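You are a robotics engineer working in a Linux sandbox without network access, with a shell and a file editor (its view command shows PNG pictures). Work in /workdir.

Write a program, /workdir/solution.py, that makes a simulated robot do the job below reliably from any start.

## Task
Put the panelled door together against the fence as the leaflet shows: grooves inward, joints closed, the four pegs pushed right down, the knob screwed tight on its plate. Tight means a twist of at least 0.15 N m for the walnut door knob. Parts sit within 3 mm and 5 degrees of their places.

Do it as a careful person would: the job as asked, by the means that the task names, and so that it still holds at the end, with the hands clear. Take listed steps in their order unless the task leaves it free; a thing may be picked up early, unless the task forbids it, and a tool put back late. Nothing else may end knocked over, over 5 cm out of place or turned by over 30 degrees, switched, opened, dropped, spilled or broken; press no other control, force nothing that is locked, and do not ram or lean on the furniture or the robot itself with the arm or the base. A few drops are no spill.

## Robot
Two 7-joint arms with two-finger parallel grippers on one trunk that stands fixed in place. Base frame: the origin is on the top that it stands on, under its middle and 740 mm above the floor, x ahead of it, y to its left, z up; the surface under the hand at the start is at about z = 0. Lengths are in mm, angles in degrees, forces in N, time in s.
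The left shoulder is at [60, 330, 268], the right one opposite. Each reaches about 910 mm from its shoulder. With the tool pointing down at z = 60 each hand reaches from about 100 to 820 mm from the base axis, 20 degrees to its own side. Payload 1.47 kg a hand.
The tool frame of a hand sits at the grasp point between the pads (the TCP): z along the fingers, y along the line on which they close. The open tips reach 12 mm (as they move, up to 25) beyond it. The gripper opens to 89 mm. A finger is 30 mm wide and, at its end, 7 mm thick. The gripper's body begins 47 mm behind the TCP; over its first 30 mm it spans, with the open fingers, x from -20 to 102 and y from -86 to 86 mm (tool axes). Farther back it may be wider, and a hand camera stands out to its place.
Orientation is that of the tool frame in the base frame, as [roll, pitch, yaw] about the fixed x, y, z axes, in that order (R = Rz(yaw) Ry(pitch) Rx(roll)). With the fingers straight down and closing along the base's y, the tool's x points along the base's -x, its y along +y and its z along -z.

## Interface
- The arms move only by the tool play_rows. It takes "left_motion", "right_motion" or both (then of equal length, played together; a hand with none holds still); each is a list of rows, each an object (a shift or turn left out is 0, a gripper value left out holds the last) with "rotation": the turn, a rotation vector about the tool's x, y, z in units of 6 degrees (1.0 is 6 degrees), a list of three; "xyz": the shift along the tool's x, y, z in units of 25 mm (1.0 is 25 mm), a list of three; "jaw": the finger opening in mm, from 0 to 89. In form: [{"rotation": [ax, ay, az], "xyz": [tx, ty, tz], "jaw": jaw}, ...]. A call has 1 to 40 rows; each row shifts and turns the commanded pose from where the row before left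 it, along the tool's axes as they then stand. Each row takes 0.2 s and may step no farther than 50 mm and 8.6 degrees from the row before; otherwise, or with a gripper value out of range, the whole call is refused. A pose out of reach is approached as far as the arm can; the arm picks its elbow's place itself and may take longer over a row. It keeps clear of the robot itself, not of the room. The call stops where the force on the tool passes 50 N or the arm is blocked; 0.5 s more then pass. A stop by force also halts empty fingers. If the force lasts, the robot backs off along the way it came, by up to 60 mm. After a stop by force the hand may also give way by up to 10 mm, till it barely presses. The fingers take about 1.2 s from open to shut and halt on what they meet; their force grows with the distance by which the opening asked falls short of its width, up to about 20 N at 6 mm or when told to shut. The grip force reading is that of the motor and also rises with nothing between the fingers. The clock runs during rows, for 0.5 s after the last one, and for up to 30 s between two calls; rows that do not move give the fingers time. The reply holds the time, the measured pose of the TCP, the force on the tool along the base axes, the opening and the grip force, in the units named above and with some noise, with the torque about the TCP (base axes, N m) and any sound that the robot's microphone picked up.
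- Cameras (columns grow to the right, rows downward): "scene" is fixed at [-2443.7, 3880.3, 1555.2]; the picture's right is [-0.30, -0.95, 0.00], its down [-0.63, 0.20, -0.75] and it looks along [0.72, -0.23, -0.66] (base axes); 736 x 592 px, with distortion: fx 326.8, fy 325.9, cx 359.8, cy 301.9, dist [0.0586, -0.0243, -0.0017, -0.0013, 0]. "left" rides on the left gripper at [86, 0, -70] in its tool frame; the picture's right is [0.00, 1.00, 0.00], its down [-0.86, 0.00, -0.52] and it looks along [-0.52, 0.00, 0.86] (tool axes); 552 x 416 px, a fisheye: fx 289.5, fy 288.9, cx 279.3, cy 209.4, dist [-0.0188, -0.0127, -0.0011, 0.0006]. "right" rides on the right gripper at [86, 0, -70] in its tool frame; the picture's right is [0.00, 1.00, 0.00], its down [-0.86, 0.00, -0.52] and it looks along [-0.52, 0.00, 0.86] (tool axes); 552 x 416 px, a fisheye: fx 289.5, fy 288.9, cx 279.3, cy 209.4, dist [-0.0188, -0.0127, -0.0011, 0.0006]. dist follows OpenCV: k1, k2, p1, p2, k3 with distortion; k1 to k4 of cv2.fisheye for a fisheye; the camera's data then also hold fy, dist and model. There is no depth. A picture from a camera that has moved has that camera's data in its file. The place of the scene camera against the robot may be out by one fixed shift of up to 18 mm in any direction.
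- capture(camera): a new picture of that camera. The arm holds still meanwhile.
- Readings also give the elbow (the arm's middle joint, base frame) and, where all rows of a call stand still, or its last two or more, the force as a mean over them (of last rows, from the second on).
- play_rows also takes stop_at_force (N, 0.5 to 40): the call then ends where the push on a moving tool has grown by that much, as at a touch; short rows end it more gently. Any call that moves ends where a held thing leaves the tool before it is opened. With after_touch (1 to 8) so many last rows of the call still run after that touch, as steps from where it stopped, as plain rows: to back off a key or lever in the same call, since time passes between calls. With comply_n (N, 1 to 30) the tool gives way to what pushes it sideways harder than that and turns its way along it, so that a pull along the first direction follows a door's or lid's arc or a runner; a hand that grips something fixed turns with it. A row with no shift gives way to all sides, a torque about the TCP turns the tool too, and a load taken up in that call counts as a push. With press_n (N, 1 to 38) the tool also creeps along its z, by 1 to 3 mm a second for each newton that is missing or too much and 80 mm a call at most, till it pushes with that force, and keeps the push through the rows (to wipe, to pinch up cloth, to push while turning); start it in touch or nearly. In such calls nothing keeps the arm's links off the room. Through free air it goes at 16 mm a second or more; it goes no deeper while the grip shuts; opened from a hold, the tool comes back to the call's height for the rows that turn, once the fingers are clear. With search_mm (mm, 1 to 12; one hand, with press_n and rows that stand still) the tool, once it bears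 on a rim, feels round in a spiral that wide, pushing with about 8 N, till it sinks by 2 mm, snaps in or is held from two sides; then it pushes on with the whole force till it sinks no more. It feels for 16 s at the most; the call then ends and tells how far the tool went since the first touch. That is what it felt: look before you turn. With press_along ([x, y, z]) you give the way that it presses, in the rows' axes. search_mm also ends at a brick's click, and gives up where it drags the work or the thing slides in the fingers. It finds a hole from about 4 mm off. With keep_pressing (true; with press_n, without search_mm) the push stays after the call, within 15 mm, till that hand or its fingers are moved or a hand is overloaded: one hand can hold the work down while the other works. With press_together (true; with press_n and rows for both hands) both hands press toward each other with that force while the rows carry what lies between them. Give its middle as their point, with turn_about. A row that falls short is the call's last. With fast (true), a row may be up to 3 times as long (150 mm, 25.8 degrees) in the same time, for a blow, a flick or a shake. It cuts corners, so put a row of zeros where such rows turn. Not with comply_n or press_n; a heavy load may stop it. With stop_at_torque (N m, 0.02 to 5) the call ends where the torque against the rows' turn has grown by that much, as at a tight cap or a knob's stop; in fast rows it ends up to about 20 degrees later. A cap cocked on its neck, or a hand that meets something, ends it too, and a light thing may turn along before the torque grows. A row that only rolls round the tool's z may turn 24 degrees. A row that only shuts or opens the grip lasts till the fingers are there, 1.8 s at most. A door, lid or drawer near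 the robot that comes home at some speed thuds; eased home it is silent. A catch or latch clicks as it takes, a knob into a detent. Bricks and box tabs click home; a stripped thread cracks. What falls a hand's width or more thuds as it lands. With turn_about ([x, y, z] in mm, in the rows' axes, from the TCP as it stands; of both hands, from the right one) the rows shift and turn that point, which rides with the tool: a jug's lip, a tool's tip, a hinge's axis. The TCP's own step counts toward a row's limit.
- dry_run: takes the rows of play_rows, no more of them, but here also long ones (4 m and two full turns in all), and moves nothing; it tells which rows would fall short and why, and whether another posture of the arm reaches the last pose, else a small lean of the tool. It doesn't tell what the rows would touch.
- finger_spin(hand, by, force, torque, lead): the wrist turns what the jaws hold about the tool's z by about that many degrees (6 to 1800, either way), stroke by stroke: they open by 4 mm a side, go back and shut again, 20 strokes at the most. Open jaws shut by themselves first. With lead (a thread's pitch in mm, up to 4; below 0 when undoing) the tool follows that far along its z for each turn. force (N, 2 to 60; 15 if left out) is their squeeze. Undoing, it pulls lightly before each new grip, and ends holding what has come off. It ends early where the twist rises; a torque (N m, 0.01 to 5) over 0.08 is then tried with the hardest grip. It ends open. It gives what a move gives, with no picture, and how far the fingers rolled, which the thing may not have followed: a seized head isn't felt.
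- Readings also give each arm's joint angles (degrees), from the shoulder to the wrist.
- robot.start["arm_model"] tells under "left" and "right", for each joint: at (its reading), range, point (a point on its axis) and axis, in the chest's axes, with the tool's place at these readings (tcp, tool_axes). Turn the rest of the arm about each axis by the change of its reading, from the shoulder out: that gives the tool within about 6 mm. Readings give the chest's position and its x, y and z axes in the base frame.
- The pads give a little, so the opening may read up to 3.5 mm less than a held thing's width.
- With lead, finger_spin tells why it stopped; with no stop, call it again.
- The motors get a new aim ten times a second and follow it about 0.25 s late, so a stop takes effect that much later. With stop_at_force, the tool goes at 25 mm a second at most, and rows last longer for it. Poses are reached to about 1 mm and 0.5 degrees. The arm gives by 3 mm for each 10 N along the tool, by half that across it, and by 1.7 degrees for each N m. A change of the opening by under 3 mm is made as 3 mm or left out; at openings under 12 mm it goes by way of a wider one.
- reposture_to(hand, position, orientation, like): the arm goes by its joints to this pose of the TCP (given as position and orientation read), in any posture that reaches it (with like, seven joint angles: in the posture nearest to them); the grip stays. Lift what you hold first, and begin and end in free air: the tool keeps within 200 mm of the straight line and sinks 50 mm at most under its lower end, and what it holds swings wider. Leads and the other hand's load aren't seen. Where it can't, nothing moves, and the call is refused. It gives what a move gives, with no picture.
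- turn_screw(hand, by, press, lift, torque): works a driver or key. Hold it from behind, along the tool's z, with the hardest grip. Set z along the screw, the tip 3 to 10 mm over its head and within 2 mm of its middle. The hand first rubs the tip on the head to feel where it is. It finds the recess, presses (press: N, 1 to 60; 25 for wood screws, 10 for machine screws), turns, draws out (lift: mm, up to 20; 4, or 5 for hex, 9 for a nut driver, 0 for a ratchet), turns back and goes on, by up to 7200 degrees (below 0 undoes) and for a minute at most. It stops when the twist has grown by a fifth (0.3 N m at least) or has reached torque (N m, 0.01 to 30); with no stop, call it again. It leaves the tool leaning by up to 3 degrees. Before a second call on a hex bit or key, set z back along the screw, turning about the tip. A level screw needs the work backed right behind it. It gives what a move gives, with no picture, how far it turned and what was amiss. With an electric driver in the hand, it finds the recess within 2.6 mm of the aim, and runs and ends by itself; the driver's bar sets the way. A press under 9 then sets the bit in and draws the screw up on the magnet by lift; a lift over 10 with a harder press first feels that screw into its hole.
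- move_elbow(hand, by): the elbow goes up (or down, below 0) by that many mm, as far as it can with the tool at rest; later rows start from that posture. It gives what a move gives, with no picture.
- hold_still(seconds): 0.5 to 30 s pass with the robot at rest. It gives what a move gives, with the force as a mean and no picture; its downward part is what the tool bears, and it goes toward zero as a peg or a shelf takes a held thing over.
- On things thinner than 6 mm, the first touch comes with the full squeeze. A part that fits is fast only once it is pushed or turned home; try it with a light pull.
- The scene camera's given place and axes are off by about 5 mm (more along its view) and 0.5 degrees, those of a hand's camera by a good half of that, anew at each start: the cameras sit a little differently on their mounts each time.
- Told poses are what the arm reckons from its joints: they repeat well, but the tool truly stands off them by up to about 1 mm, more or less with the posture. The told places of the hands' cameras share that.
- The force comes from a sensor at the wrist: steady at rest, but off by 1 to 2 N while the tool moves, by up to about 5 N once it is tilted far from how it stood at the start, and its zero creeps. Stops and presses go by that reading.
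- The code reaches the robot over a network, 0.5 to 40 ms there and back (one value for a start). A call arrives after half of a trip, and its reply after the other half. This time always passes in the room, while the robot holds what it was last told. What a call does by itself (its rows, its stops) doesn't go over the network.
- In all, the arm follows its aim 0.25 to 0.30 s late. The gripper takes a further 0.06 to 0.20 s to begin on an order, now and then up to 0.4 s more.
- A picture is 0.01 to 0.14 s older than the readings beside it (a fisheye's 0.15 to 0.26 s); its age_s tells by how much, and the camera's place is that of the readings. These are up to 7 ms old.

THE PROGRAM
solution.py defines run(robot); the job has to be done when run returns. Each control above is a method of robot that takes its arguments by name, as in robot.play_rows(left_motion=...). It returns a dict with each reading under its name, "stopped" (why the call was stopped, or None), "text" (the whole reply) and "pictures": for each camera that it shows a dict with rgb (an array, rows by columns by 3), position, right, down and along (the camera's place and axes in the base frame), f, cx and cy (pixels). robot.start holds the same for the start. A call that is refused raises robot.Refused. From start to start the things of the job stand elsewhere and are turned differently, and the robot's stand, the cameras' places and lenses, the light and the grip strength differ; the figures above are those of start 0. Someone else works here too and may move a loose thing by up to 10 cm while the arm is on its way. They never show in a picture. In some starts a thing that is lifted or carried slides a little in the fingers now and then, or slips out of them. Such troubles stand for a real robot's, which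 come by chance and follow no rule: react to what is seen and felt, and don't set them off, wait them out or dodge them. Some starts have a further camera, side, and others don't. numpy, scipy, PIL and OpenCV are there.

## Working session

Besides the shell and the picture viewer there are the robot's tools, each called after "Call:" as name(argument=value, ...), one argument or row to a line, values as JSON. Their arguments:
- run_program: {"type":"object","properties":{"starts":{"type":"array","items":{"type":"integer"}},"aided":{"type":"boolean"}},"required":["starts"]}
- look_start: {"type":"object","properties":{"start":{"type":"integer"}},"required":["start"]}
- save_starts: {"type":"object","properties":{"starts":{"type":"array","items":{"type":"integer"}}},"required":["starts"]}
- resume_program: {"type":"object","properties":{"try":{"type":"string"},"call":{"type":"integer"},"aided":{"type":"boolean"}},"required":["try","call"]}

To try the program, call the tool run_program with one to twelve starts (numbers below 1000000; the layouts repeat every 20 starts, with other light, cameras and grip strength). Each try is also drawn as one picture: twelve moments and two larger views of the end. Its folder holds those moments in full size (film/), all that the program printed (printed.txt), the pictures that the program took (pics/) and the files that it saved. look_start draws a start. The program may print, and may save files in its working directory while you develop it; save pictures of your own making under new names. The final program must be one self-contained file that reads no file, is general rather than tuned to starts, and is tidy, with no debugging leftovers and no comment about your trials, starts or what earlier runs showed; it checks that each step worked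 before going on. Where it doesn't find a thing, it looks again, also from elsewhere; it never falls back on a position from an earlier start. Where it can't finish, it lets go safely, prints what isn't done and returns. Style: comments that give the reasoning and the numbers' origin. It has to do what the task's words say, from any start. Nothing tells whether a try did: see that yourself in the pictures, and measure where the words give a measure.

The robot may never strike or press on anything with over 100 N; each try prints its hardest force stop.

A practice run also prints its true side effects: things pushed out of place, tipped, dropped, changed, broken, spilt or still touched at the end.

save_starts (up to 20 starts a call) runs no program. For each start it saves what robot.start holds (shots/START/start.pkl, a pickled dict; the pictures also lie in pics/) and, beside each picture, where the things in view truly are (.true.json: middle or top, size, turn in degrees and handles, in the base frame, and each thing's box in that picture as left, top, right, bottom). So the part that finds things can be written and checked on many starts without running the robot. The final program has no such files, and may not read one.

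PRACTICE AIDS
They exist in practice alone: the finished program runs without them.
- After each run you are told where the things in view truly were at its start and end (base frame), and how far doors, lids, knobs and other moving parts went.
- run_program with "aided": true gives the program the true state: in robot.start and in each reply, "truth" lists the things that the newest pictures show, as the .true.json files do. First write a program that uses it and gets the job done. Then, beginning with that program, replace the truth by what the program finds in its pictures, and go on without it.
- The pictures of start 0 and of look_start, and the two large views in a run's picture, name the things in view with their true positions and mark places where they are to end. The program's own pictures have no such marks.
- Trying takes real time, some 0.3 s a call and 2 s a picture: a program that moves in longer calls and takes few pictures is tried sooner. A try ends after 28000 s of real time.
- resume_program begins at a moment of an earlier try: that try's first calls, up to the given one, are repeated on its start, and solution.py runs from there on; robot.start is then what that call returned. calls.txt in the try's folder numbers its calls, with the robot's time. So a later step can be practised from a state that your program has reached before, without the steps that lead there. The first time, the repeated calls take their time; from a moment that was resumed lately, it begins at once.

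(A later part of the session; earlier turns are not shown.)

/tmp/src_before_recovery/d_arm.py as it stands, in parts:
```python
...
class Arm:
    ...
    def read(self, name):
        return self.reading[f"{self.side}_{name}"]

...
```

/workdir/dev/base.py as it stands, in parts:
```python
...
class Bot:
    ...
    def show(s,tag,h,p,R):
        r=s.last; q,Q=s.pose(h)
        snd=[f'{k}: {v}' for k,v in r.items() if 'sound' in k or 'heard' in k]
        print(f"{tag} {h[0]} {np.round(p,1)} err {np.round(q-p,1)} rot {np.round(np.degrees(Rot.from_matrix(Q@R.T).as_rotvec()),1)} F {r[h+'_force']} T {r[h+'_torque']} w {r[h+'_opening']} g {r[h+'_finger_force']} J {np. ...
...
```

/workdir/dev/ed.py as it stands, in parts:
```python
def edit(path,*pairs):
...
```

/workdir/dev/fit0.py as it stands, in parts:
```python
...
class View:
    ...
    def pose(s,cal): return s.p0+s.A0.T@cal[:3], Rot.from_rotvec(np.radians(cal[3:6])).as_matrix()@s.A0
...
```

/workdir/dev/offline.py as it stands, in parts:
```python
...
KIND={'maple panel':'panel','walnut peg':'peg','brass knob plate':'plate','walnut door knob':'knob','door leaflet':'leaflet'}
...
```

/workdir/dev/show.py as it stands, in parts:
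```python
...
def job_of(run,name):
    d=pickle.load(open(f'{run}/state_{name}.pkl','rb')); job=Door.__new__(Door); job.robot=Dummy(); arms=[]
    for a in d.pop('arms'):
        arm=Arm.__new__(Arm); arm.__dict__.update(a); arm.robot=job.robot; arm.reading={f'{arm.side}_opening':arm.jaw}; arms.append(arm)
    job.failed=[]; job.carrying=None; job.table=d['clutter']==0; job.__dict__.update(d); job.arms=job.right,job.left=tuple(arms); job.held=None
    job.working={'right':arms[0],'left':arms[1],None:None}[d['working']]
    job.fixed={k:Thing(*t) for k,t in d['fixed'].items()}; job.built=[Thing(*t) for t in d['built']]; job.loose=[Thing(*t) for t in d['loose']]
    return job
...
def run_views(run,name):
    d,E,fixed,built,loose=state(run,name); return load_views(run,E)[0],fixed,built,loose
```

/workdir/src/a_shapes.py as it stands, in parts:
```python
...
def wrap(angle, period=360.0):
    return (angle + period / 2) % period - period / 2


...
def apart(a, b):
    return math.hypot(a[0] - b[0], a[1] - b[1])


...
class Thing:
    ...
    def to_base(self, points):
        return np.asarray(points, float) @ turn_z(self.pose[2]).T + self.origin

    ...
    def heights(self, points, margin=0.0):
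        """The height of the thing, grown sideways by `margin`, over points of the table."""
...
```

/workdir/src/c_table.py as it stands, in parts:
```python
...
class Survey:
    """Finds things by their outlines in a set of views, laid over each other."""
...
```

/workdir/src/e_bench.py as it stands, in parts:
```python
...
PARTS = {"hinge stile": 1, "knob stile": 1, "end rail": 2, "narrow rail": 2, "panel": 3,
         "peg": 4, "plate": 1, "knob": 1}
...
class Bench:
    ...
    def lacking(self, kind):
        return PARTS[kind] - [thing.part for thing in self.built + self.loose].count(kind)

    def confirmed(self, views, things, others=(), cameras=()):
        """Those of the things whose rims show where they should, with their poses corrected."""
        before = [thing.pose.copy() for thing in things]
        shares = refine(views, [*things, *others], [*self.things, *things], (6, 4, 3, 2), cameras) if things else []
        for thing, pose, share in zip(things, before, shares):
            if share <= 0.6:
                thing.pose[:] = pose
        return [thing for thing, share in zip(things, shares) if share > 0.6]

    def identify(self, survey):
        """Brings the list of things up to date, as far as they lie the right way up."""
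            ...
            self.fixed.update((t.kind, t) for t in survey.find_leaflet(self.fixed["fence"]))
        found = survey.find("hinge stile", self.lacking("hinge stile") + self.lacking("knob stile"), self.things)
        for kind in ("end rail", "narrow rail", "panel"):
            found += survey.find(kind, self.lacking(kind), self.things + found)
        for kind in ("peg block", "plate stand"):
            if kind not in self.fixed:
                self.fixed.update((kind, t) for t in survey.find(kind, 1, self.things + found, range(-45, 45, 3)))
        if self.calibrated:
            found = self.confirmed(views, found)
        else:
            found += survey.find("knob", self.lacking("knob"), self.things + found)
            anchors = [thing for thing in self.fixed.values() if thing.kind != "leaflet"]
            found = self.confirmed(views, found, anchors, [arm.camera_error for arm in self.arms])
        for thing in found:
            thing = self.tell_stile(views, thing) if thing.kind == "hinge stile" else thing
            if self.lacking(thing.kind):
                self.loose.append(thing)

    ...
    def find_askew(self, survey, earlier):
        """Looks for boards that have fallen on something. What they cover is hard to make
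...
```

```bash
cd /workdir; cat dev/m1.py dev/m2.py dev/m3.py dev/mk.py dev/show.py dev/lg.sh dev/surveys.py; ls runs
```

```text
def run(robot):
    import traceback
    spy=Spy(robot); t0=time.time()
    dev_trace(Door,spy,['fit','bring','take','lay','seize','drag','measure','slide','push','survey','find_groove','inspect','peg','plate','knob','square_up','thread','enter','glide','let_go','identify','press_top','screw','sweep','stand_up','look_down','find_fallen'])
    step=Door.step
    def logged(self):
        step(self); dev_state(self,len(self.built))
    Door.step=logged
    clear=Door.clear_hand
    def cleared(self):
        e=sys.exc_info()[1]; spy.log('RETRY',e,'>'.join(x.name for x in traceback.extract_tb(e.__traceback__) if x.name not in('g','logged'))); print('  at call',spy.n,'step',len(self.built)); clear(self); dev_state(self,f'r{spy.n}')
    Door.clear_hand=cleared
    job=dev_load(Door,spy,STATE) if STATE else Door(spy)
    if STATE:
        first=[1]; survey=job.survey
        job.survey=lambda:(first.pop() and None) if first and not RESURVEY else survey()
        job.calibrate=lambda v:None; job.get_up=lambda:None
    globals()['Door']=lambda r:job
    try: real_run(spy)
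    except Exception: print(traceback.format_exc()[-700:])
    spy.save(); print('real',round(time.time()-t0))

def run(robot):
    import traceback
    spy=Spy(robot); t0=time.time()
    dev_trace(Door,spy,['fit','bring','take','lay','seize','drag','measure','slide','push','survey','find_groove','inspect','peg','plate','knob','square_up','thread','enter','glide','let_go','identify','press_top','screw','sweep','stand_up','look_down','find_fallen'])
    step=Door.step
    def logged(self):
        step(self); dev_state(self,len(self.built))
    Door.step=logged
    clear=Door.clear_hand
    def cleared(self):
        e=sys.exc_info()[1]; spy.log('RETRY',e,'>'.join(x.name for x in traceback.extract_tb(e.__traceback__) if x.name not in('g','logged'))); print('  at call',spy.n,'step',len(self.built)); clear(self); dev_state(self,f'r{spy.n}')
    Door.clear_hand=cleared
    job=dev_load(Door,spy,STATE) if STATE else Door(spy)
    if STATE:
        first=[1]; survey=job.survey
        job.survey=lambda:(first.pop() and None) if first and not RESURVEY else survey()
        job.calibrate=lambda v:None; job.get_up=lambda:None
    globals()['Door']=lambda r:job
    try: real_run(spy)
    except Exception: print(traceback.format_exc()[-700:])
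    spy.save(); print('real',round(time.time()-t0))

RESURVEY=True

def run(robot):
    import traceback
    spy=Spy(robot); t0=time.time()
    dev_trace(Door,spy,['fit','bring','take','lay','seize','drag','measure','slide','push','survey','find_groove','inspect','peg','plate','knob','square_up','thread','enter','glide','let_go','identify','press_top','screw','sweep','stand_up','look_down','find_fallen'])
    step=Door.step
    def logged(self):
        step(self); dev_state(self,len(self.built))
    Door.step=logged
    clear=Door.clear_hand
    def cleared(self):
        e=sys.exc_info()[1]; spy.log('RETRY',e,'>'.join(x.name for x in traceback.extract_tb(e.__traceback__) if x.name not in('g','logged'))); print('  at call',spy.n,'step',len(self.built)); clear(self); dev_state(self,f'r{spy.n}')
    Door.clear_hand=cleared
    job=dev_load(Door,spy,STATE) if STATE else Door(spy)
    if STATE:
        first=[1]; survey=job.survey
        job.survey=lambda:(first.pop() and None) if first and not RESURVEY else survey()
        job.calibrate=lambda v:None; job.get_up=lambda:None
    globals()['Door']=lambda r:job
    try: real_run(spy)
    except Exception: print(traceback.format_exc()[-700:])
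    spy.save(); print('real',round(time.time()-t0))

RESURVEY=True

def stop(self): raise GiveUp('dev stop')
Door.step=stop
# usage: mk.py [dev_main.py [state.pkl]]
import sys,glob,zlib,base64
s=''.join(open(f).read() for f in sorted(glob.glob('/workdir/src/*.py')))
if len(sys.argv)>1:
    st=base64.b64encode(zlib.compress(open(sys.argv[2],'rb').read())).decode() if len(sys.argv)>2 else ''
    s+='\n'+open('/workdir/dev/log.py').read()+open('/workdir/dev/harness.py').read()+f'STATE={st!r}\n'+open(sys.argv[1]).read()
open('/workdir/solution.py','w').write(s.rstrip('\n')+'\n')
compile(s,'solution.py','exec')
# show.py run state pic... : draws matches of the state's things on pictures
exec(open('/workdir/dev/offline.py').read())
def state(run,name):
    d=pickle.load(open(f'{run}/state_{name}.pkl','rb'))
    E={a['side']:a['camera_error'] for a in d['arms']}
    return d,E,{k:Thing(*t) for k,t in d['fixed'].items()},[Thing(*t) for t in d['built']],[Thing(*t) for t in d['loose']]
def overlay(v,free,things,sc=2,reach=3):
    im=cv2.resize(v.picture['rgb'],None,fx=sc,fy=sc,interpolation=cv2.INTER_CUBIC)
    for t in free:
        m=match_rims(v,t,things,reach)
        for p,r in zip(v.project(t.to_base(m.points)),misfits(m)):
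            cv2.circle(im,tuple(np.round((p+.5)*sc-.5).astype(int).tolist()),1,(0,255,0) if abs(r)<1.2 else (255,0,0),-1)
    return im
def save(ims,cols=2,scale=1,name='a'):
    ims=list(ims)
    while len(ims)%cols: ims.append(ims[0]*0)
    im=np.vstack([np.hstack(ims[i:i+cols]) for i in range(0,len(ims),cols)])
    cv2.imwrite(f'/workdir/v/{name}.png',cv2.resize(im,None,fx=scale,fy=scale,interpolation=cv2.INTER_AREA)[...,::-1])
class Dummy:
    def __init__(s): s.n=0; s.start={'right_position':0}; s.Refused=KeyError
    def log(s,*a): print(*a)
def job_of(run,name):
    d=pickle.load(open(f'{run}/state_{name}.pkl','rb')); job=Door.__new__(Door); job.robot=Dummy(); arms=[]
    for a in d.pop('arms'):
        arm=Arm.__new__(Arm); arm.__dict__.update(a); arm.robot=job.robot; arm.reading={f'{arm.side}_opening':arm.jaw}; arms.append(arm)
    job.failed=[]; job.carrying=None; job.table=d['clutter']==0; job.__dict__.update(d); job.arms=job.right,job.left=tuple(arms); job.held=None
    job.working={'right':arms[0],'left':arms[1],None:None}[d['working']]
    job.fixed={k:Thing(*t) for k,t in d['fixed'].items()}; job.built=[Thing(*t) for t in d['built']]; job.loose=[Thing(*t) for t in d['loose']]
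    return job
def rect(v,frame,z,xr,yr,s=.15,grid=5):
    g=np.stack(np.meshgrid(np.arange(*xr,s),np.arange(*yr,s),indexing='ij'),-1)[::-1,::-1]
    P=Thing('fence',frame).to_base(np.dstack([g,np.full(g.shape[:2],z)]))
    im=cv2.remap(v.picture['rgb'],v.project(P).astype(np.float32),None,cv2.INTER_CUBIC).copy()
    if grid:
      for x in range(int(np.ceil(xr[0]/grid))*grid,int(xr[1]),grid):
        for y in range(int(np.ceil(yr[0]/grid))*grid,int(yr[1]),grid):
            cv2.circle(im,(int(round((g[0,0,1]-y)/s)),int(round((g[0,0,0]-x)/s))),1,(255,0,0) if x%10 or y%10 else (255,255,0),-1)
    return im
def by_call(V,n): return [v for v in V if v.picture['n']==n][0]
def truth(v,word=''):
    return [(t['name'][:12],t['centre'],t['yaw'],t['tilt']) for t in v.picture['truth'] or [] if word in t['name']]
def run_views(run,name):
    d,E,fixed,built,loose=state(run,name); return load_views(run,E)[0],fixed,built,loose
# lg.sh run from to : compact log between two call numbers
awk -v a=$2 -v b=$3 '/^#/{n=substr($1,2)+0} n>=a&&n<=b' runs/$1/log.txt | sed -e "s/{'stop_at_force': /{F/" -e 's/ o\[\([^,]*\), \([^,]*\), \([^]]*\)\]/ y\3/' -e 's/ T\[[^]]*\]//' -e 's/ J\[[^]]*\]//' -e 's/ play / /' -e 's/capture /cap /' -e 's/, /,/g' -e 's/  */ /g' ${4:+-e} ${4:+'s/ e\[[^]]*\]//'} | grep -v '^> measure' | cut -c1-${W:-150}
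# replays the first survey of runs; compares with the truth
exec(open('/workdir/dev/show.py').read())
import os
def blank(E):
    job=Door.__new__(Door); job.fixed={}; job.built=[]; job.loose=[]; job.calibrated=False; job.failed=[]; job.held=None
    arms=[]
    for s in('right','left'):
        a=Arm.__new__(Arm); a.side=s; a.camera_error=E[s]; arms.append(a)
    job.arms=tuple(arms); return job
if __name__=='__main__':
  real=refine
  for run in sys.argv[1:]:
    V,E=load_views(run); V=V[:7]; job=blank(E); sh=[]
    def refine(views,free,*a):
        r=real(views,free,*a); sh.extend((round(float(s),2),t.kind) for s,t in zip(r,free)); return r
    job.fixed['fence']=Survey(V[:1]).find("fence", 1, [], range(-12, 13, 2))[0]
    H=[]; ll=job.looks_like; job.looks_like=lambda *a:(H.append(round(ll(*a),2)) or H[-1])
    job.identify(Survey(V)); miss=[k for k in PARTS if job.lacking(k)]+[k for k in ('peg block','plate stand','leaflet') if k not in job.fixed]; T=true_things(sum((v.picture['truth'] for v in V),[])); bad=[]
    for t in job.loose:
        m=min((x for x in T if x.kind==t.kind),key=lambda x:apart(x.pose,t.pose))
        if apart(m.pose,t.pose)>4 or (not t.round and abs(wrap(m.pose[2]-t.pose[2],360 if 'stile' in t.kind else 180))>2): bad.append((t.kind,t.pose,m.pose))
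    print(run[5:],miss,bad,sorted(sh)[:2],H,flush=True)
002_start2
003_start0
004_start0
005_start0
006_start0
007_start0
007_start17
007_start3
007_start6
008_start0
009_start0
010_start0
011_start0
012_start0
013_start0
014_start0
015_start21
015_start23
015_start26
015_start33
015_start35
015_start37
016_start33
017_start37
018_start21
018_start23
018_start26
018_start33
018_start37
018_start42
018_start44
018_start48
018_start49
018_start51
019_start25
019_start27
019_start30
019_start32
019_start34
019_start36
019_start38
019_start39
019_start40
019_start55
020_start25
020_start30
020_start39
020_start40
021_start55
022_start55
023_start55
024_start55
025_start39
```

```bash
cd /workdir; cat dev/t2.py dev/offline.py dev/e7.py; ls runs/020_start39 runs/025_start39
```

```text
exec(open('/workdir/dev/show.py').read())
def part_of(t): return KIND.get(t['name'],t['name'])
for r in sys.argv[2:]:
    run=f'runs/{r}'; V,fixed,built,loose=run_views(run,'d0')
    tags=list(dict.fromkeys(v.picture['tag'] for v in V if v.picture['tag'] and 'close' not in v.picture['tag']))
    for tag in tags:
        n,k=tag.split(':')
        if k not in sys.argv[1].split(','): continue
        d,E,fixed,built,loose=state(run,'d'+n); built=[t for t in built if t.kind!='peg' or t.z>=0]+[t.at(t.pose+[0,0,90],t.z+30) for t in []]; known=[*fixed.values(),*built,*loose]
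        W=[v for v in V if v.picture['tag']==tag][-7:]
        T={tuple(t['centre']):t for v in W for t in v.picture['truth'] if part_of(t)==k and not any(x.kind==k and apart(x.pose,t['centre'])<6 for x in known)}
        print(r,tag,[(t['centre'],t['yaw'],t['tilt']) for t in T.values()])
        kinds={'peg':['peg (lying)','peg'],'knob':['knob (lying)','knob']}.get(k,[k])
        t0=time.time(); C=list(itertools.islice(Survey(W).strays(kinds,known,d['table']),3)); dt=time.time()-t0
        print('   far',f'{dt:.1f}s',[(c.kind[-6:],c.pose.astype(int).tolist(),int(c.z)) for c in C])
        for v in V:
            if v.picture['tag']==tag+':close' and not Thing(k,[0,0,0]).is_board:
                C=list(itertools.islice(Survey([v]).strays(kinds,known,np.linalg.norm(GRID-v.eye[:2],axis=-1)<25),2))
                print('   close',[(c.kind[-6:],c.pose.astype(int).tolist(),int(c.z)) for c in C])
# loads the final-style sources for offline tests
import glob,pickle,time,sys
for f in sorted(glob.glob('/workdir/src/*.py')): exec(compile(open(f).read(),f,'exec'))
np.set_printoptions(precision=2,suppress=True,linewidth=200)
sys.path.insert(0,'/workdir')
from plot_layouts import things as layout_things
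KIND={'maple panel':'panel','walnut peg':'peg','brass knob plate':'plate','walnut door knob':'knob','door leaflet':'leaflet'}
def true_things(T):
    out=[]
    for t in T:
        k=KIND.get(t['name'],t['name'])
        if k in SHAPES: out.append(Thing(k,[*t['centre'][:2],t['yaw']+(90 if k=='leaflet' else 0)],z=t['foot_top_z'][0]))
    return out
def layout(s):
    T=true_things(layout_things(s%20)); p=[t for t in T if t.kind=='plate'][0].pose
    return T+[Thing('fence',[p[0]+65,p[1]+400,0]),Thing('peg block',[p[0]+55,p[1]+775,0])]
def load_views(run,errors=None):
    errors=errors or {'left':np.zeros(6),'right':np.zeros(6)}; V=[]
    for p in pickle.load(open(run+'/pics.pkl','rb')):
        h=p['hand']; r=p['reading']; a=Arm.__new__(Arm); a.side=h; a.reading=r; a.pose=np.zeros(6)
        v=View(p,errors[h],a.measured(),r[h+'_opening']); v.hand=h; v.tool=a.measured(); V.append(v)
    return V,errors
# drops things on purpose and takes pictures of where they land
KIND={'maple panel':'panel','walnut peg':'peg','brass knob plate':'plate','walnut door knob':'knob'}
def run(robot):
    import traceback
    spy=Spy(robot); rng=np.random.default_rng(int(abs(robot.start['right_position'][0]*10+robot.start['right_position'][1]*7)) if 'right_position' in robot.start else 1)
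    job=dev_load(Door,spy,STATE) if STATE else Door(spy)
    if not STATE: job.get_up(); job.calibrate(job.survey())
    used=[]
    def drop(thing,over):
        goals=[thing.at([*over[:2],y],z=20.) for y in rng.permutation(np.arange(0,360,30))[:6]]
        way=job.plan(thing,goals)
        if not way or way[1] not in goals: return False
        grip=job.take(thing,way[0]); arm=grip.arm
        a=rng.uniform(0,360); d=np.array([*turn_z(a)[:2,0],0,0,0,0]); p=raised(grip_pose(way[1],grip),12)
        job.travel(arm,p-d*40); ax=hand_axes(arm.pose)
        rows=[{'xyz':(d[:3]*40@ax/25).tolist()} for _ in range(3)]; rows[0]['jaw']=min(arm.read('opening')+14,89)
        arm.play(rows); arm.pose=arm.measured(); arm.jaw=rows[0]['jaw']; job.held=job.carrying=None
        job.loose.remove(thing); spy.tag=f'{len(used)}:{thing.kind}'; dev_state(job,f'd{len(used)}'); used.append(thing); spy.log('DROP',spy.tag,over)
        n=len(spy.pics); job.overview(np.zeros(3))
        T={tuple(t['centre']):t for p in spy.pics[n:] for t in p['truth'] if KIND.get(t['name'],t['name'])==thing.kind}
        T=[t for t in T.values() if not any(k.kind==thing.kind and apart(k.pose,t['centre'])<6 for k in job.things)]
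        if not T: print(spy.tag,'lost'); return True
        t=min(T,key=lambda t:apart(t['centre'],over)); print(spy.tag,over.round(),'->',t['centre'],t['yaw'],t['tilt'],t['foot_top_z'])
        new=thing.at([*t['centre'][:2],t['yaw']],z=t['foot_top_z'][1]-thing.at(thing.pose).top); job.built.append(new)
        poses=[hand_pose(compose([*t['centre'][:2],y],[86,0,0]),130) for y in range(0,360,30)]
        for arm,pose in itertools.islice(job.reachable(poses,OPEN,job.by_turn()),1):
            job.travel(arm,pose,OPEN); spy.tag+=':close'; arm.look()
        spy.tag=''; return True
    def attempt(thing,where):
        for _ in range(6):
            try:
                if drop(thing,where()): return
            except Retry as e:
                print('retry',e); job.clear_hand(); return
    try:
        if not STATE:
            for kind in rng.permutation(['panel','narrow rail','end rail','hinge stile']):
                thing=job.loose_ones(kind)[0]; others=[t for t in job.loose if t is not thing and not t.round]
                others.sort(key=lambda t:apart(t.pose,thing.pose))
                under=others[0]; attempt(thing,lambda:under.pose+[*rng.uniform(-30,30,2),0])
                if thing not in job.loose: job.loose.remove(under); job.built.append(under)
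        block=job.fixed['peg block'].pose
        for k,peg in enumerate(job.loose_ones('peg')):
            end=compose(job.fence,[rng.choice([10,-22,-90,-158]),-113,0])
            attempt(peg,lambda:block+(end-block)*rng.uniform(.55,1))
        for kind in('plate','knob'):
            thing=job.loose_ones(kind)[0]; end=compose(job.fence,[-165,0,0]); p=thing.pose.copy()
            attempt(thing,lambda:p+(end-p)*rng.uniform(.85,1.15))
    except Exception: print(traceback.format_exc()[-700:])
    spy.save()
runs/020_start39:
calls.txt
film
film.png
log.txt
pics
pics.pkl
printed.txt
solution.py
state_d0.pkl
state_d1.pkl
state_d2.pkl
state_d3.pkl
state_d4.pkl
state_d5.pkl
state_d6.pkl
state_d7.pkl
state_d8.pkl

runs/025_start39:
calls.txt
film
film.png
log.txt
pics
pics.pkl
printed.txt
solution.py
state_r130.pkl
state_r150.pkl
state_r39.pkl
state_r85.pkl
```

```bash
cd /workdir; cat > dev/t3.py <<'EOF'
# offline: identify after each deliberate board drop; prints what is flagged against the truth
exec(open('/workdir/dev/show.py').read())
def part_of(t): return KIND.get(t['name'],t['name'])
real=refine
for r in sys.argv[1:]:
    run=f'runs/{r}'; V,fixed,built,loose=run_views(run,'d0')
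    tags=list(dict.fromkeys(v.picture['tag'] for v in V if v.picture['tag'] and 'close' not in v.picture['tag']))
    for tag in tags:
        n,k=tag.split(':')
        if not Thing(k,[0,0,0]).is_board: continue
        job=job_of(run,'d'+n); W=[v for v in V if v.picture['tag']==tag][-7:]
        # earlier drops count as fixed things
        for i,t in enumerate(job.built): job.fixed[f'x{i}']=t
        skip=Counter(t.kind for t in job.built); job.built=[]
        job.lacking=lambda kind:PARTS[kind]-[t.part for t in job.loose].count(kind)-skip[kind]
        sh={}
        def refine(views,free,*a):
            res=real(views,free,*a); sh.update((id(t),round(float(s),2)) for s,t in zip(res,free)); keep.extend(free); return res
        keep=[]; earlier=list(job.loose); S=Survey(W); job.identify(S); first=[kk for kk in PARTS if job.lacking(kk)]
        if first: job.find_askew(S,earlier)
        T={tuple(t['centre']):t for v in W for t in v.picture['truth']}.values()
        print(r,tag,'missing',first,'->',[kk for kk in PARTS if job.lacking(kk)])
        for t in job.loose:
            if not t.is_board: continue
            m=min((x for x in T if part_of(x)==t.kind),key=lambda x:apart(x['centre'],t.pose))
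            over=max(float(np.mean(o.heights(t.to_base(t.underside))>0)) for o in job.things if o is not t)
            if t not in earlier or m['tilt']>1.5 or apart(m['centre'],t.pose)>3 or over:
                print('    ',t.kind,'old' if t in earlier else 'NEW','z',t.z,'share',sh.get(id(t)),'over',round(over,2),'| off',round(apart(m['centre'],t.pose),1),'turn',round(wrap(m['yaw']-t.pose[2],180)),'tilt',m['tilt'],m['foot_top_z'])
        print('     least flat share',min(sh[id(t)] for t in job.loose if t in earlier and id(t) in sh and t.is_board))
EOF
for s in 25 30 39 40; do python3 dev/t3.py 020_start$s > /tmp/t3_$s.txt 2>&1 & done; wait; cat /tmp/t3_*.txt; nproc
```

```text
020_start25 0:narrow rail missing ['narrow rail'] -> []
     hinge stile NEW z 0.0 share 1.0 over 0.0 | off 0.6 turn 0 tilt 0 [0.0, 18.0]
     narrow rail NEW z 0.0 share 0.94 over 0.23 | off 0.2 turn 0 tilt 0 [0.0, 18.0]
     narrow rail NEW z 28.0 share None over 0.23 | off 0.0 turn 6 tilt 14 [-1.0, 46.0]
     least flat share 1.0
020_start25 1:end rail missing ['end rail'] -> []
     knob stile old z 0.0 share 0.85 over 0.12 | off 1.2 turn 0 tilt 0 [0.0, 29.0]
     hinge stile NEW z 0.0 share 1.0 over 0.0 | off 0.6 turn 0 tilt 0 [0.0, 18.0]
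     end rail NEW z 28.0 share None over 0.25 | off 1.0 turn 0 tilt 0 [18.0, 36.0]
     least flat share 0.85
020_start30 0:panel missing ['panel'] -> []
     panel old z 0.0 share 0.81 over 0.13 | off 2.3 turn 1 tilt 0 [0.0, 18.0]
     panel NEW z 28.0 share None over 0.13 | off 5.0 turn 1 tilt 25 [-4.0, 36.0]
     least flat share 0.81
020_start30 1:end rail missing ['end rail'] -> []
     narrow rail NEW z 0.0 share 0.93 over 0.31 | off 0.2 turn 0 tilt 0 [0.0, 18.0]
     end rail NEW z 28.0 share None over 0.19 | off 1.0 turn -5 tilt 16 [-7.0, 55.0]
     least flat share 1.0
020_start30 2:narrow rail missing ['narrow rail'] -> []
     knob stile old z 0.0 share 0.95 over 0.01 | off 0.8 turn 0 tilt 0 [0.0, 29.0]
     hinge stile old z 0.0 share 0.89 over 0.09 | off 1.2 turn 0 tilt 0 [0.0, 18.0]
     narrow rail NEW z 28.0 share None over 0.32 | off 2.2 turn -1 tilt 0 [18.0, 36.0]
     least flat share 0.89
020_start39 0:end rail missing [] -> []
     end rail old z 0.0 share 0.87 over 0.21 | off 1.5 turn 0 tilt 0 [0.0, 18.0]
     end rail NEW z 0.0 share 0.66 over 0.19 | off 3.1 turn 0 tilt 14 [-4.0, 45.0]
     least flat share 0.87
020_start39 1:narrow rail missing [] -> []
     panel old z 0.0 share 0.81 over 0.07 | off 1.1 turn 0 tilt 0 [0.0, 18.0]
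     narrow rail NEW z 0.0 share 0.65 over 0.17 | off 5.6 turn 5 tilt 13 [-1.0, 41.0]
     least flat share 0.81
020_start39 2:panel missing [] -> []
     panel NEW z 0.0 share 0.84 over 0.4 | off 1.9 turn 1 tilt 0 [0.0, 18.0]
     panel NEW z 0.0 share 0.66 over 0.39 | off 1.1 turn 2 tilt 21 [-4.0, 47.0]
     least flat share 1.0
020_start39 3:hinge stile missing ['hinge stile'] -> []
     knob stile old z 0.0 share 0.6 over 0.3 | off 2.0 turn 1 tilt 0 [0.0, 29.0]
     hinge stile NEW z 28.0 share None over 0.29 | off 2.0 turn 3 tilt 27 [1.0, 47.0]
     least flat share 0.6
020_start40 0:panel missing ['panel'] -> []
     narrow rail NEW z 0.0 share 0.94 over 0.48 | off 1.1 turn 0 tilt 0 [0.0, 18.0]
     panel NEW z 28.0 share None over 0.23 | off 1.0 turn 0 tilt 0 [18.0, 36.0]
     least flat share 0.99
020_start40 1:end rail missing ['end rail'] -> []
     hinge stile old z 0.0 share 0.74 over 0.26 | off 1.2 turn 0 tilt 0 [0.0, 18.0]
     end rail NEW z 28.0 share None over 0.53 | off 1.4 turn 0 tilt 0 [18.0, 36.0]
     least flat share 0.74
020_start40 2:narrow rail missing [] -> []
     narrow rail NEW z 0.0 share 0.62 over 0.0 | off 9.9 turn 1 tilt 90 [0.0, 26.0]
     least flat share 1.0
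2
```

```bash
cd /workdir; cat dev/ed.py; python3 - <<'EOF'
import sys; sys.path.insert(0,'dev')
from ed import edit
edit('src/e_bench.py','''    def confirmed(self, views, things, others=(), cameras=()):''','''    def confirmed(self, views, things, others=(), cameras=(), least=0.6):''')
edit('src/e_bench.py','''            if share <= 0.6:
                thing.pose[:] = pose
        return [thing for thing, share in zip(things, shares) if share > 0.6]''','''            if share <= least:
                thing.pose[:] = pose
        return [thing for thing, share in zip(things, shares) if share > least]''')
edit('src/e_bench.py','''            found = self.confirmed(views, found)
''','''            found = self.confirmed(views, found, least=0.76)  # one that lies aslant scores up to 0.7
''')
EOF
grep -n "DROP" runs/020_start*/log.txt; for s in 25 30 39 40; do grep -n -B1 -A3 "close" runs/020_start$s/log.txt | head -0; done; cat runs/020_start40/printed.txt | head -12;  grep -c . runs/020_start40/calls.txt
```

```text
def edit(path,*pairs):
    s=open('/workdir/src/'+path).read()
    for a,b in zip(pairs[::2],pairs[1::2]):
        if isinstance(a,tuple):
            assert s.count(a[0])==1,(path,a[0],s.count(a[0])); i=s.index(a[0]); j=s.index(a[1],i+1) if a[1] else len(s); s=s[:i]+b+s[j:]
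        else:
            assert s.count(a)==1,(path,a,s.count(a)); s=s.replace(a,b)
    open('/workdir/src/'+path,'w').write(s)
runs/020_start25/log.txt:58:DROP 0:narrow rail [ 379.43 -237.38    5.7 ]
runs/020_start25/log.txt:87:DROP 1:end rail [364.23  88.8  180.35]
runs/020_start25/log.txt:123:DROP 2:peg [477.04  79.61  -0.06]
runs/020_start25/log.txt:153:DROP 3:peg [474.44  85.31  -0.04]
runs/020_start25/log.txt:184:DROP 4:peg [ 471.05 -163.71   -0.02]
runs/020_start25/log.txt:215:DROP 5:peg [ 470.45 -188.04   -0.02]
runs/020_start30/log.txt:46:DROP 0:panel [ 317.06 -393.47  172.21]
runs/020_start30/log.txt:77:DROP 1:end rail [ 340.5  -106.68   17.02]
runs/020_start30/log.txt:108:DROP 2:narrow rail [403.32 117.55 357.69]
runs/020_start39/log.txt:48:DROP 0:end rail [334.84 255.08 165.36]
runs/020_start39/log.txt:82:DROP 1:narrow rail [ 327.2  -421.62   37.54]
runs/020_start39/log.txt:121:DROP 2:panel [ 231.01 -231.25   75.55]
runs/020_start39/log.txt:151:DROP 3:hinge stile [381.84 181.39   1.55]
runs/020_start39/log.txt:182:DROP 4:peg [403.   126.21  -0.02]
runs/020_start39/log.txt:213:DROP 5:peg [382.76  90.44  -0.  ]
runs/020_start39/log.txt:245:DROP 6:peg [338.68  12.56   0.03]
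runs/020_start39/log.txt:281:DROP 7:plate [ 379.64 -326.     -0.08]
runs/020_start39/log.txt:317:DROP 8:knob [ 403.08 -325.23   -1.22]
runs/020_start40/log.txt:58:DROP 0:panel [ 470.22 -394.34  108.01]
runs/020_start40/log.txt:94:DROP 1:end rail [320.67 291.85  -0.15]
runs/020_start40/log.txt:132:DROP 2:narrow rail [147.32 155.92 199.85]
runs/020_start40/log.txt:172:DROP 3:peg [374.57 230.25  -0.  ]
runs/020_start40/log.txt:204:DROP 4:peg [423.31 259.77   0.01]
runs/020_start40/log.txt:250:DROP 5:peg [297.57 -24.73   0.02]
runs/020_start40/log.txt:290:DROP 6:plate [285.69  -1.14   0.02]
runs/020_start40/log.txt:324:DROP 7:knob [ 283.3  -105.58   -0.99]
retry no clear way for the hand
0:panel [ 470. -394.  108.] -> [490.0, -375.0, 27.0] 30.0 0 [18.0, 36.0]
1:end rail [321. 292.  -0.] -> [325.0, 291.0, 27.0] 25.0 0 [18.0, 36.0]
2:narrow rail [147. 156. 200.] -> [157.0, 119.0, 13.0] 22.0 90 [0.0, 26.0]
3:peg [375. 230.  -0.] -> [349.0, 219.0, 19.0] -117.0 0 [0.0, 38.0]
4:peg [423. 260.   0.] -> [368.0, 254.0, 4.0] 86.0 90 [-1.0, 9.0]
retry no clear way for the hand
5:peg [298. -25.   0.] -> [292.0, -10.0, 4.0] -40.0 90 [0.0, 9.0]
6:plate [286.  -1.   0.] -> [322.0, -8.0, 2.0] -91.0 0 [0.0, 5.0]
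7:knob [ 283. -106.   -1.] -> [269.0, -120.0, 14.0] -85.0 0 [0.0, 27.0]
335Traceback (most recent call last):
  File "<stdin>", line 3, in <module>
  File "/workdir/dev/ed.py", line 2, in edit
    s=open('/workdir/src/'+path).read()
      ~~~~^^^^^^^^^^^^^^^^^^^^^^
FileNotFoundError: [Errno 2] No such file or directory: '/workdir/src/src/e_bench.py'
```

```bash
cd /workdir; python3 - <<'EOF'
import sys; sys.path.insert(0,'dev')
from ed import edit
edit('e_bench.py','''    def confirmed(self, views, things, others=(), cameras=()):''','''    def confirmed(self, views, things, others=(), cameras=(), least=0.6):''',
'''            if share <= 0.6:
                thing.pose[:] = pose
        return [thing for thing, share in zip(things, shares) if share > 0.6]''','''            if share <= least:
                thing.pose[:] = pose
        return [thing for thing, share in zip(things, shares) if share > least]''',
'''            found = self.confirmed(views, found)
''','''            found = self.confirmed(views, found, least=0.76)  # one that lies aslant scores up to 0.7
''')
EOF
sed -n '128,160p' runs/020_start40/log.txt | cut -c1-110; sed -n '120,150p' runs/020_start40/calls.txt | cut -c1-80; python3 dev/mk.py dev/m3.py runs/020_start40/state_d0.pkl
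```

```text
#124 play r  t245.9 p[375.8, 62.6, 60.4] o[179.9, -0.2, 4.2] F[-0.4, 0.0, -0.2] T[-0.01, -0.05, 0.0] w25.9 g27
#125 play r  t248.5 p[152.8, 115.4, 60.8] o[-180.0, 0.0, 30.0] F[-0.2, -0.1, 0.1] T[0.02, -0.03, 0.0] w25.9 g2
#126 play r  t249.4 p[145.1, 168.9, 60.7] o[179.9, 0.1, 30.1] F[-0.4, 0.0, 0.5] T[0.0, -0.06, 0.0] w40.0 g0.0 
=== state d2 after call 126
DROP 2:narrow rail [147.32 155.92 199.85]
#127 play r  t252.2 p[300.7, -91.8, 59.7] o[-179.8, 0.0, 20.4] F[-0.4, 0.1, 0.4] T[-0.01, -0.06, 0.0] w40.0 g0
#128 play r  t255.4 p[389.1, -242.4, 318.4] o[-179.7, -0.1, 15.2] F[-0.2, -0.1, 0.1] T[0.01, -0.03, 0.0] w40.0
#129 play r  t257.5 p[400.0, -171.2, 319.2] o[-179.9, 0.2, 0.1] F[-0.5, 0.0, 0.2] T[0.0, -0.08, 0.0] w88.6 g0.
#130 capture right -> pic 34
#131 play r  t259.6 p[390.9, -401.2, 319.4] o[-179.8, -0.2, 10.1] F[-0.1, 0.0, 0.2] T[0.01, -0.02, 0.01] w88.6
#132 move r {'by': 60} t260.6 p[391.2, -401.2, 319.5] o[-179.8, -0.2, 10.2] F[-0.4, -0.1, 0.3] T[0.01, -0.05, 
#133 capture right -> pic 35
#134 play r  t263.8 p[410.5, -401.3, 319.3] o[180.0, 0.0, 100.0] F[-0.5, -0.1, 0.2] T[0.02, -0.08, 0.0] w88.6 
#135 move r {'by': 60} t265.1 p[410.8, -400.9, 319.5] o[-179.9, 0.0, 100.0] F[-0.3, 0.0, 0.2] T[0.0, -0.05, 0.
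#136 capture right -> pic 36
#137 play r  t266.9 p[400.4, -180.4, 319.2] o[179.8, 0.2, 49.9] F[-0.4, -0.3, -0.2] T[0.05, -0.07, 0.01] w88.6
#138 play r  t269.0 p[390.5, 39.2, 319.8] o[-179.9, 0.0, 0.1] F[-0.3, -0.1, 0.2] T[0.03, -0.06, 0.0] w88.6 g0.
#139 capture right -> pic 37
#140 play r  t272.0 p[320.5, -101.1, 319.8] o[179.9, -0.1, -80.0] F[-0.3, 0.1, 0.1] T[0.0, -0.03, 0.0] w88.6 g
#141 move r {'by': 60} t273.1 p[320.6, -101.0, 319.8] o[180.0, -0.1, -80.0] F[-0.4, -0.2, 0.1] T[0.03, -0.06, 
#142 capture right -> pic 38
#143 play r  t275.5 p[363.1, -298.4, 388.4] o[-179.9, -0.1, -39.4] F[-0.3, 0.0, 0.1] T[0.01, -0.04, 0.0] w88.6
#144 play r  t277.0 p[388.2, -417.0, 429.8] o[-180.0, 0.0, -15.3] F[-0.3, -0.1, 0.1] T[0.02, -0.05, 0.0] w88.6
#145 play l  t278.8 p[390.5, 329.0, 320.0] o[180.0, 0.0, 0.1] F[0.3, 0.2, 0.3] T[0.0, 0.04, 0.01] w88.9 g0.1 J
#146 capture left -> pic 39
#147 play l  t282.5 p[420.8, 378.7, 319.7] o[180.0, -0.1, -109.9] F[0.2, 0.1, 0.3] T[-0.01, 0.03, 0.01] w88.9 
#148 capture left -> pic 40
#149 play l  t286.6 p[388.7, 418.2, 429.6] o[-179.9, -0.1, 14.7] F[0.1, 0.1, 0.0] T[0.0, 0.01, 0.0] w88.9 g0.0
#150 play r  t289.3 p[388.8, -242.2, 319.4] o[179.9, -0.2, 15.1] F[-0.3, -0.2, 0.0] T[0.03, -0.04, 0.0] w88.6 
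#151 play r  t293.6 p[300.3, -25.2, 130.2] o[-179.7, -0.2, 114.3] F[-0.3, -0.4, 0.2] T[0.07, -0.04, 0.0] w88.6
#152 play r  t296.2 p[242.1, 119.0, 130.6] o[179.9, -0.1, -179.8] F[-0.5, -0.3, 0.1] T[0.05, -0.06, 0.0] w88.6
#153 capture right -> pic 41
#154 play r  t299.9 p[351.5, -152.2, 130.6] o[-179.7, -0.1, 56.2] F[-0.4, -0.2, 0.1] T[0.04, -0.05, 0.0] w88.6
120 240.9 s play_rows
121 240.9 s capture
122 243.7 s play_rows
123 245.0 s play_rows
124 245.9 s play_rows
125 248.5 s play_rows
126 249.4 s play_rows
127 252.2 s play_rows
128 255.4 s play_rows
129 257.5 s play_rows
130 257.5 s capture
131 259.6 s play_rows
132 260.6 s move_elbow
133 260.6 s capture
134 263.8 s play_rows
135 265.1 s move_elbow
136 265.1 s capture
137 266.9 s play_rows
138 269.0 s play_rows
139 269.0 s capture
140 272.0 s play_rows
141 273.1 s move_elbow
142 273.1 s capture
143 275.5 s play_rows
144 277.0 s play_rows
145 278.8 s play_rows
146 278.8 s capture
147 282.5 s play_rows
148 282.5 s capture
149 286.6 s play_rows
150 289.3 s play_rows
```

Call:
resume_program(
  try="020_start40",
  call=153,
  aided=true,
)

```text
start 40: the program ran to its end; ended at 912 s after 290 calls; force stops 0; side effects: none; picture: runs/026_start40/film.png
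truly, at the start (base frame, mm): hinge stile middle [349.0, 282.0, 9.0], turned -10.0 degrees; knob stile middle [137.0, 156.0, 14.0], turned -160.0 degrees; end rail middle [183.0, 472.0, 9.0], turned -140.0 degrees; narrow rail middle [490.0, -368.0, 9.0], turned 108.0 degrees; end rail middle [575.0, 480.0, 9.0], turned 53.0 degrees; narrow rail middle [376.0, 63.0, 9.0], turned 4.0 degrees; maple panel middle [184.0, -112.0, 9.0], turned 27.0 degrees; maple panel middle [192.0, -272.0, 9.0], turned -144.0 degrees; maple panel middle [341.0, -458.0, 9.0], turned -18.0 degrees; walnut peg middle [408.0, 437.0, 23.0], turned -90.0 degrees; walnut peg middle [452.0, 437.0, 23.0], turned -90.0 degrees; walnut peg middle [408.0, 393.0, 23.0], turned -90.0 degrees; walnut peg middle [452.0, 393.0, 23.0], turned -90.0 degrees; brass knob plate middle [375.0, -360.0, 12.0], turned -90.0 degrees; walnut door knob middle [288.0, -202.0, 14.0], turned -89.0 degrees; door leaflet middle [583.0, 0.0, 133.0], turned -90.0 degrees
truly, at the end (base frame, mm): hinge stile middle [351.0, 280.0, 9.0], turned 0.0 degrees; knob stile middle [137.0, 156.0, 14.0], turned -160.0 degrees; end rail middle [183.0, 472.0, 9.0], turned -140.0 degrees; narrow rail middle [490.0, -368.0, 9.0], turned 108.0 degrees; end rail middle [310.0, 329.0, 9.0], turned 4.0 degrees; narrow rail middle [187.0, 123.0, 13.0], turned 20.0 degrees; maple panel middle [184.0, -112.0, 9.0], turned 27.0 degrees; maple panel middle [192.0, -272.0, 9.0], turned -144.0 degrees; maple panel middle [490.0, -375.0, 27.0], turned 30.0 degrees; walnut peg middle [408.0, 437.0, 23.0], turned -90.0 degrees; walnut peg middle [452.0, 437.0, 23.0], turned -90.0 degrees; walnut peg middle [408.0, 393.0, 23.0], turned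 -90.0 degrees; walnut peg middle [452.0, 393.0, 23.0], turned -90.0 degrees; brass knob plate middle [375.0, -360.0, 12.0], turned -90.0 degrees; walnut door knob middle [288.0, -202.0, 14.0], turned -89.0 degrees
Looking again: the end rail lay askew.
  at call 47 step 0
Looking again: the narrow rail lay askew.
  at call 96 step 0
Looking again: the narrow rail lay askew.
  at call 145 step 0
Looking again: the narrow rail lay askew.
  at call 191 step 0
Looking again: the narrow rail lay askew.
  at call 240 step 0
Looking again: the narrow rail lay askew.
  at call 290 step 0
Looking again: no clear way for the hand.
  at call 290 step 0
Looking again: no clear way for the hand.
  at call 290 step 0
Stopped: too much went wrong. Not done: hinge stile, end rail, panel, narrow rail, panel, narrow rail, panel, end rail, knob stile, peg, peg, peg, peg, plate, knob.
  at call 290 step 0
The hand stays low: no clear way for the hand.
real 802
```

```bash
cd /workdir; grep -n -A5 "^> sweep" runs/026_start40/log.txt | cut -c1-170 | head -60; tail -12 runs/026_start40/log.txt | cut -c1-200
```

```text
51:> sweep end rail[324. 292.  25.]z28
52-#44 play l  t396.7 p[346.3, 243.1, 71.2] o[-179.8, -0.1, -65.1] F[0.1, 0.7, 0.3] T[-0.09, 0.01, 0.01] w60.1 g0.0 J[18, -15, -2, 162, -1, 32, -47] e[33, 341, 564]  
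53-#45 play l {'stop_at_force': 6.0} t398.4 p[346.0, 244.0, 41.1] o[-179.9, 0.0, -65.1] F[0.2, 0.5, 0.4] T[-0.06, 0.02, 0.01] w60.1 g0.0 J[18, -8, -2, 163, 0, 24, -47] e[
54-#46 play l {'stop_at_force': 10.0} t402.6 p[307.4, 325.9, 41.0] o[-179.9, -0.1, -65.1] F[0.0, 0.4, 0.2] T[-0.05, 0.0, 0.01] w60.1 g0.0 J[8, -19, -10, 173, -8, 26, -58]
55-#47 play l  t403.7 p[308.1, 325.8, 86.2] o[-179.8, -0.1, -65.1] F[-0.1, 0.4, 0.4] T[-0.04, -0.02, 0.01] w60.1 g0.1 J[8, -31, -9, 171, -7, 40, -58] e[-47, 354, 543]  
56-RETRY the end rail lay askew build
--
108:> sweep narrow rail[162. 120.  20.]z28
109-#90 play l  t498.5 p[388.2, 418.0, 429.7] o[179.9, -0.1, 15.1] F[0.0, 0.5, 0.3] T[-0.06, 0.0, 0.02] w88.9 g0.2 J[-28, -23, 9, 106, 4, 97, -4] e[2, 289, 557]  
110-#91 play r  t500.4 p[387.7, -241.3, 320.1] o[179.9, 0.0, 14.9] F[-0.6, -0.3, 0.1] T[0.05, -0.1, 0.0] w88.6 g0.0 J[26, -27, -9, 127, -4, 79, 4] e[-17, -378, 551]  
111-#92 play r  t504.4 p[266.8, -38.9, 71.1] o[179.9, 0.1, 62.5] F[-0.8, -0.4, 0.1] T[0.06, -0.11, -0.01] w59.8 g0.0 J[48, -4, 5, 151, 0, 32, -8] e[75, -303, 564]  
112-#93 play r  t506.5 p[145.6, 164.2, 71.1] o[-179.9, -0.1, 110.0] F[-0.8, -0.4, 0.0] T[0.06, -0.11, 0.0] w59.8 g0.1 J[64, 19, 16, 120, -8, 40, -24] e[110, -192, 527]  
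113-#94 play r {'stop_at_force': 6.0} t509.1 p[144.6, 165.6, 41.5] o[-179.9, -0.1, 110.0] F[-0.7, -0.1, 0.0] T[0.03, -0.09, 0.0] w59.8 g0.0 J[64, 23, 15, 120, -10, 36, -2
--
168:> sweep narrow rail[172.  92.  20.]z28
169-#139 play l  t604.6 p[387.7, 418.0, 429.7] o[179.9, -0.1, 15.0] F[-0.3, 0.5, 0.2] T[-0.04, -0.05, 0.02] w88.9 g0.1 J[-21, -23, 4, 106, 2, 97, -2] e[-1, 300, 557]  
170-#140 play r  t606.6 p[388.7, -241.3, 319.4] o[180.0, 0.1, 15.0] F[-0.5, -0.5, 0.1] T[0.08, -0.07, -0.01] w88.6 g0.1 J[38, -28, -18, 127, -8, 80, 8] e[-6, -403, 549]  
171-#141 play r  t610.0 p[271.8, -51.7, 71.1] o[-179.9, -0.1, 62.6] F[-0.5, -0.3, 0.0] T[0.04, -0.07, -0.01] w59.8 g0.1 J[59, -5, -7, 153, -1, 32, -9] e[77, -313, 565]  
172-#142 play r  t612.1 p[155.0, 136.7, 71.9] o[-179.8, -0.2, 110.0] F[-0.6, -0.5, 0.1] T[0.08, -0.08, -0.01] w59.8 g0.0 J[75, 14, 2, 126, 0, 38, -31] e[88, -207, 537]  
173-#143 play r {'stop_at_force': 6.0} t614.1 p[156.0, 137.6, 41.6] o[-179.8, -0.2, 110.0] F[-0.5, -0.6, 0.2] T[0.09, -0.08, -0.01] w59.8 g0.1 J[75, 19, 2, 126, -1, 34, -
--
227:> sweep narrow rail[182.  64.  20.]z28
228-#187 play l  t707.8 p[291.6, 248.3, 70.9] o[-180.0, 0.0, -88.4] F[-0.1, 0.5, -0.1] T[-0.05, -0.01, 0.03] w60.1 g0.1 J[20, -28, -1, 172, -1, 35, -68] e[-26, 364, 551] 
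229-#188 play l  t710.0 p[197.2, 18.7, 72.0] o[180.0, -0.2, -70.4] F[-0.2, 0.6, 0.3] T[-0.05, -0.04, 0.02] w60.1 g0.0 J[36, -8, 30, 154, 8, 32, -10] e[45, 307, 564]  
230-#189 play l {'stop_at_force': 6.0} t711.9 p[198.2, 19.7, 40.8] o[-180.0, -0.1, -69.9] F[-0.2, 0.8, 0.5] T[-0.08, -0.02, 0.02] w60.1 g0.0 J[35, -1, 31, 155, 2, 25, -5]
231-#190 play l {'stop_at_force': 10.0} t714.4 p[181.5, 66.6, 41.2] o[-180.0, -0.1, -69.9] F[-0.1, 0.4, 0.3] T[-0.03, -0.02, 0.01] w60.1 g0.1 J[39, -11, 29, 165, 13, 25, 
232-#191 play l  t715.5 p[181.1, 66.0, 86.1] o[-180.0, -0.1, -70.0] F[-0.1, 0.5, 0.1] T[-0.04, -0.03, 0.01] w60.1 g0.0 J[39, -22, 28, 163, 17, 38, -17] e[-10, 356, 556]  
--
287:> sweep narrow rail[172.  88.  20.]z28
288-#236 play l  t805.2 p[280.1, 241.7, 72.0] o[-180.0, 0.0, -86.8] F[-0.2, 0.5, 0.3] T[-0.04, -0.06, 0.01] w60.1 g0.1 J[27, -31, -6, 174, -6, 37, -60] e[-33, 385, 545]  
289-#237 play l  t807.2 p[188.3, 43.3, 71.1] o[-180.0, 0.2, -70.2] F[-0.2, 0.6, 0.4] T[-0.06, -0.04, 0.01] w60.1 g0.0 J[45, -13, 21, 159, 8, 33, -10] e[33, 329, 564]  
290-#238 play l {'stop_at_force': 6.0} t809.0 p[188.8, 43.4, 41.2] o[-180.0, 0.1, -70.2] F[-0.3, 0.5, 0.6] T[-0.03, -0.07, 0.01] w60.1 g0.0 J[44, -6, 22, 160, 5, 25, -8] 
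291-#239 play l {'stop_at_force': 10.0} t812.4 p[171.2, 91.0, 40.6] o[-180.0, 0.2, -70.2] F[0.0, 0.3, 0.5] T[-0.01, -0.02, 0.01] w60.1 g0.0 J[48, -16, 20, 170, 13, 26, -1
292-#240 play l  t813.5 p[170.8, 90.5, 86.0] o[-180.0, 0.1, -70.2] F[-0.1, 0.6, 0.3] T[-0.05, -0.03, 0.0] w60.1 g0.0 J[49, -28, 18, 168, 13, 39, -15] e[-14, 390, 550]  
--
347:> sweep narrow rail[164. 112.  20.]z28
348-#285 play l  t901.5 p[374.3, 240.3, 74.9] o[-180.0, 0.1, -121.2] F[-0.1, 0.5, 0.2] T[-0.05, -0.03, 0.01] w7.2 g0.1 J[30, -10, -14, 157, -5, 33, -101] e[62, 343, 565] 
349-#286 play l  t903.8 p[205.2, 98.9, 75.3] o[-180.0, 0.1, -148.0] F[-0.1, 0.4, 0.2] T[-0.03, -0.04, 0.0] w7.2 g0.2 J[52, -22, 6, 167, 4, 34, -93] e[17, 376, 559]  
350-#287 play l  t906.1 p[77.0, 79.4, 75.2] o[-179.9, -0.1, -160.0] F[-0.1, 0.5, 0.3] T[-0.05, -0.05, 0.0] w7.2 g0.1 J[71, -29, 18, 171, 14, 37, -83] e[14, 418, 549]  
351-#288 play l {'stop_at_force': 6.0} t908.0 p[76.6, 79.8, 45.2] o[-179.9, -0.1, -160.0] F[-0.2, 0.5, 0.2] T[-0.04, -0.06, 0.0] w7.2 g0.1 J[71, -20, 19, 172, 14, 27, -83
352-#289 play l {'stop_at_force': 10.0} t910.5 p[123.3, 97.3, 45.3] o[-179.9, -0.1, -160.0] F[-0.3, 0.4, 0.2] T[-0.04, -0.06, 0.0] w7.2 g0.1 J[65, -22, 12, 174, 10, 28, -
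=== state r290 after call 290
> survey
RETRY no clear way for the hand build><lambda>>survey>overview>view_from>use>park>rise>travel
> let_go
=== state r290 after call 290
> survey
RETRY no clear way for the hand build><lambda>>survey>overview>view_from>use>park>rise>travel
> let_go
=== state r290 after call 290
RETRY too much went wrong run>build
> let_go
=== state r290 after call 290
```

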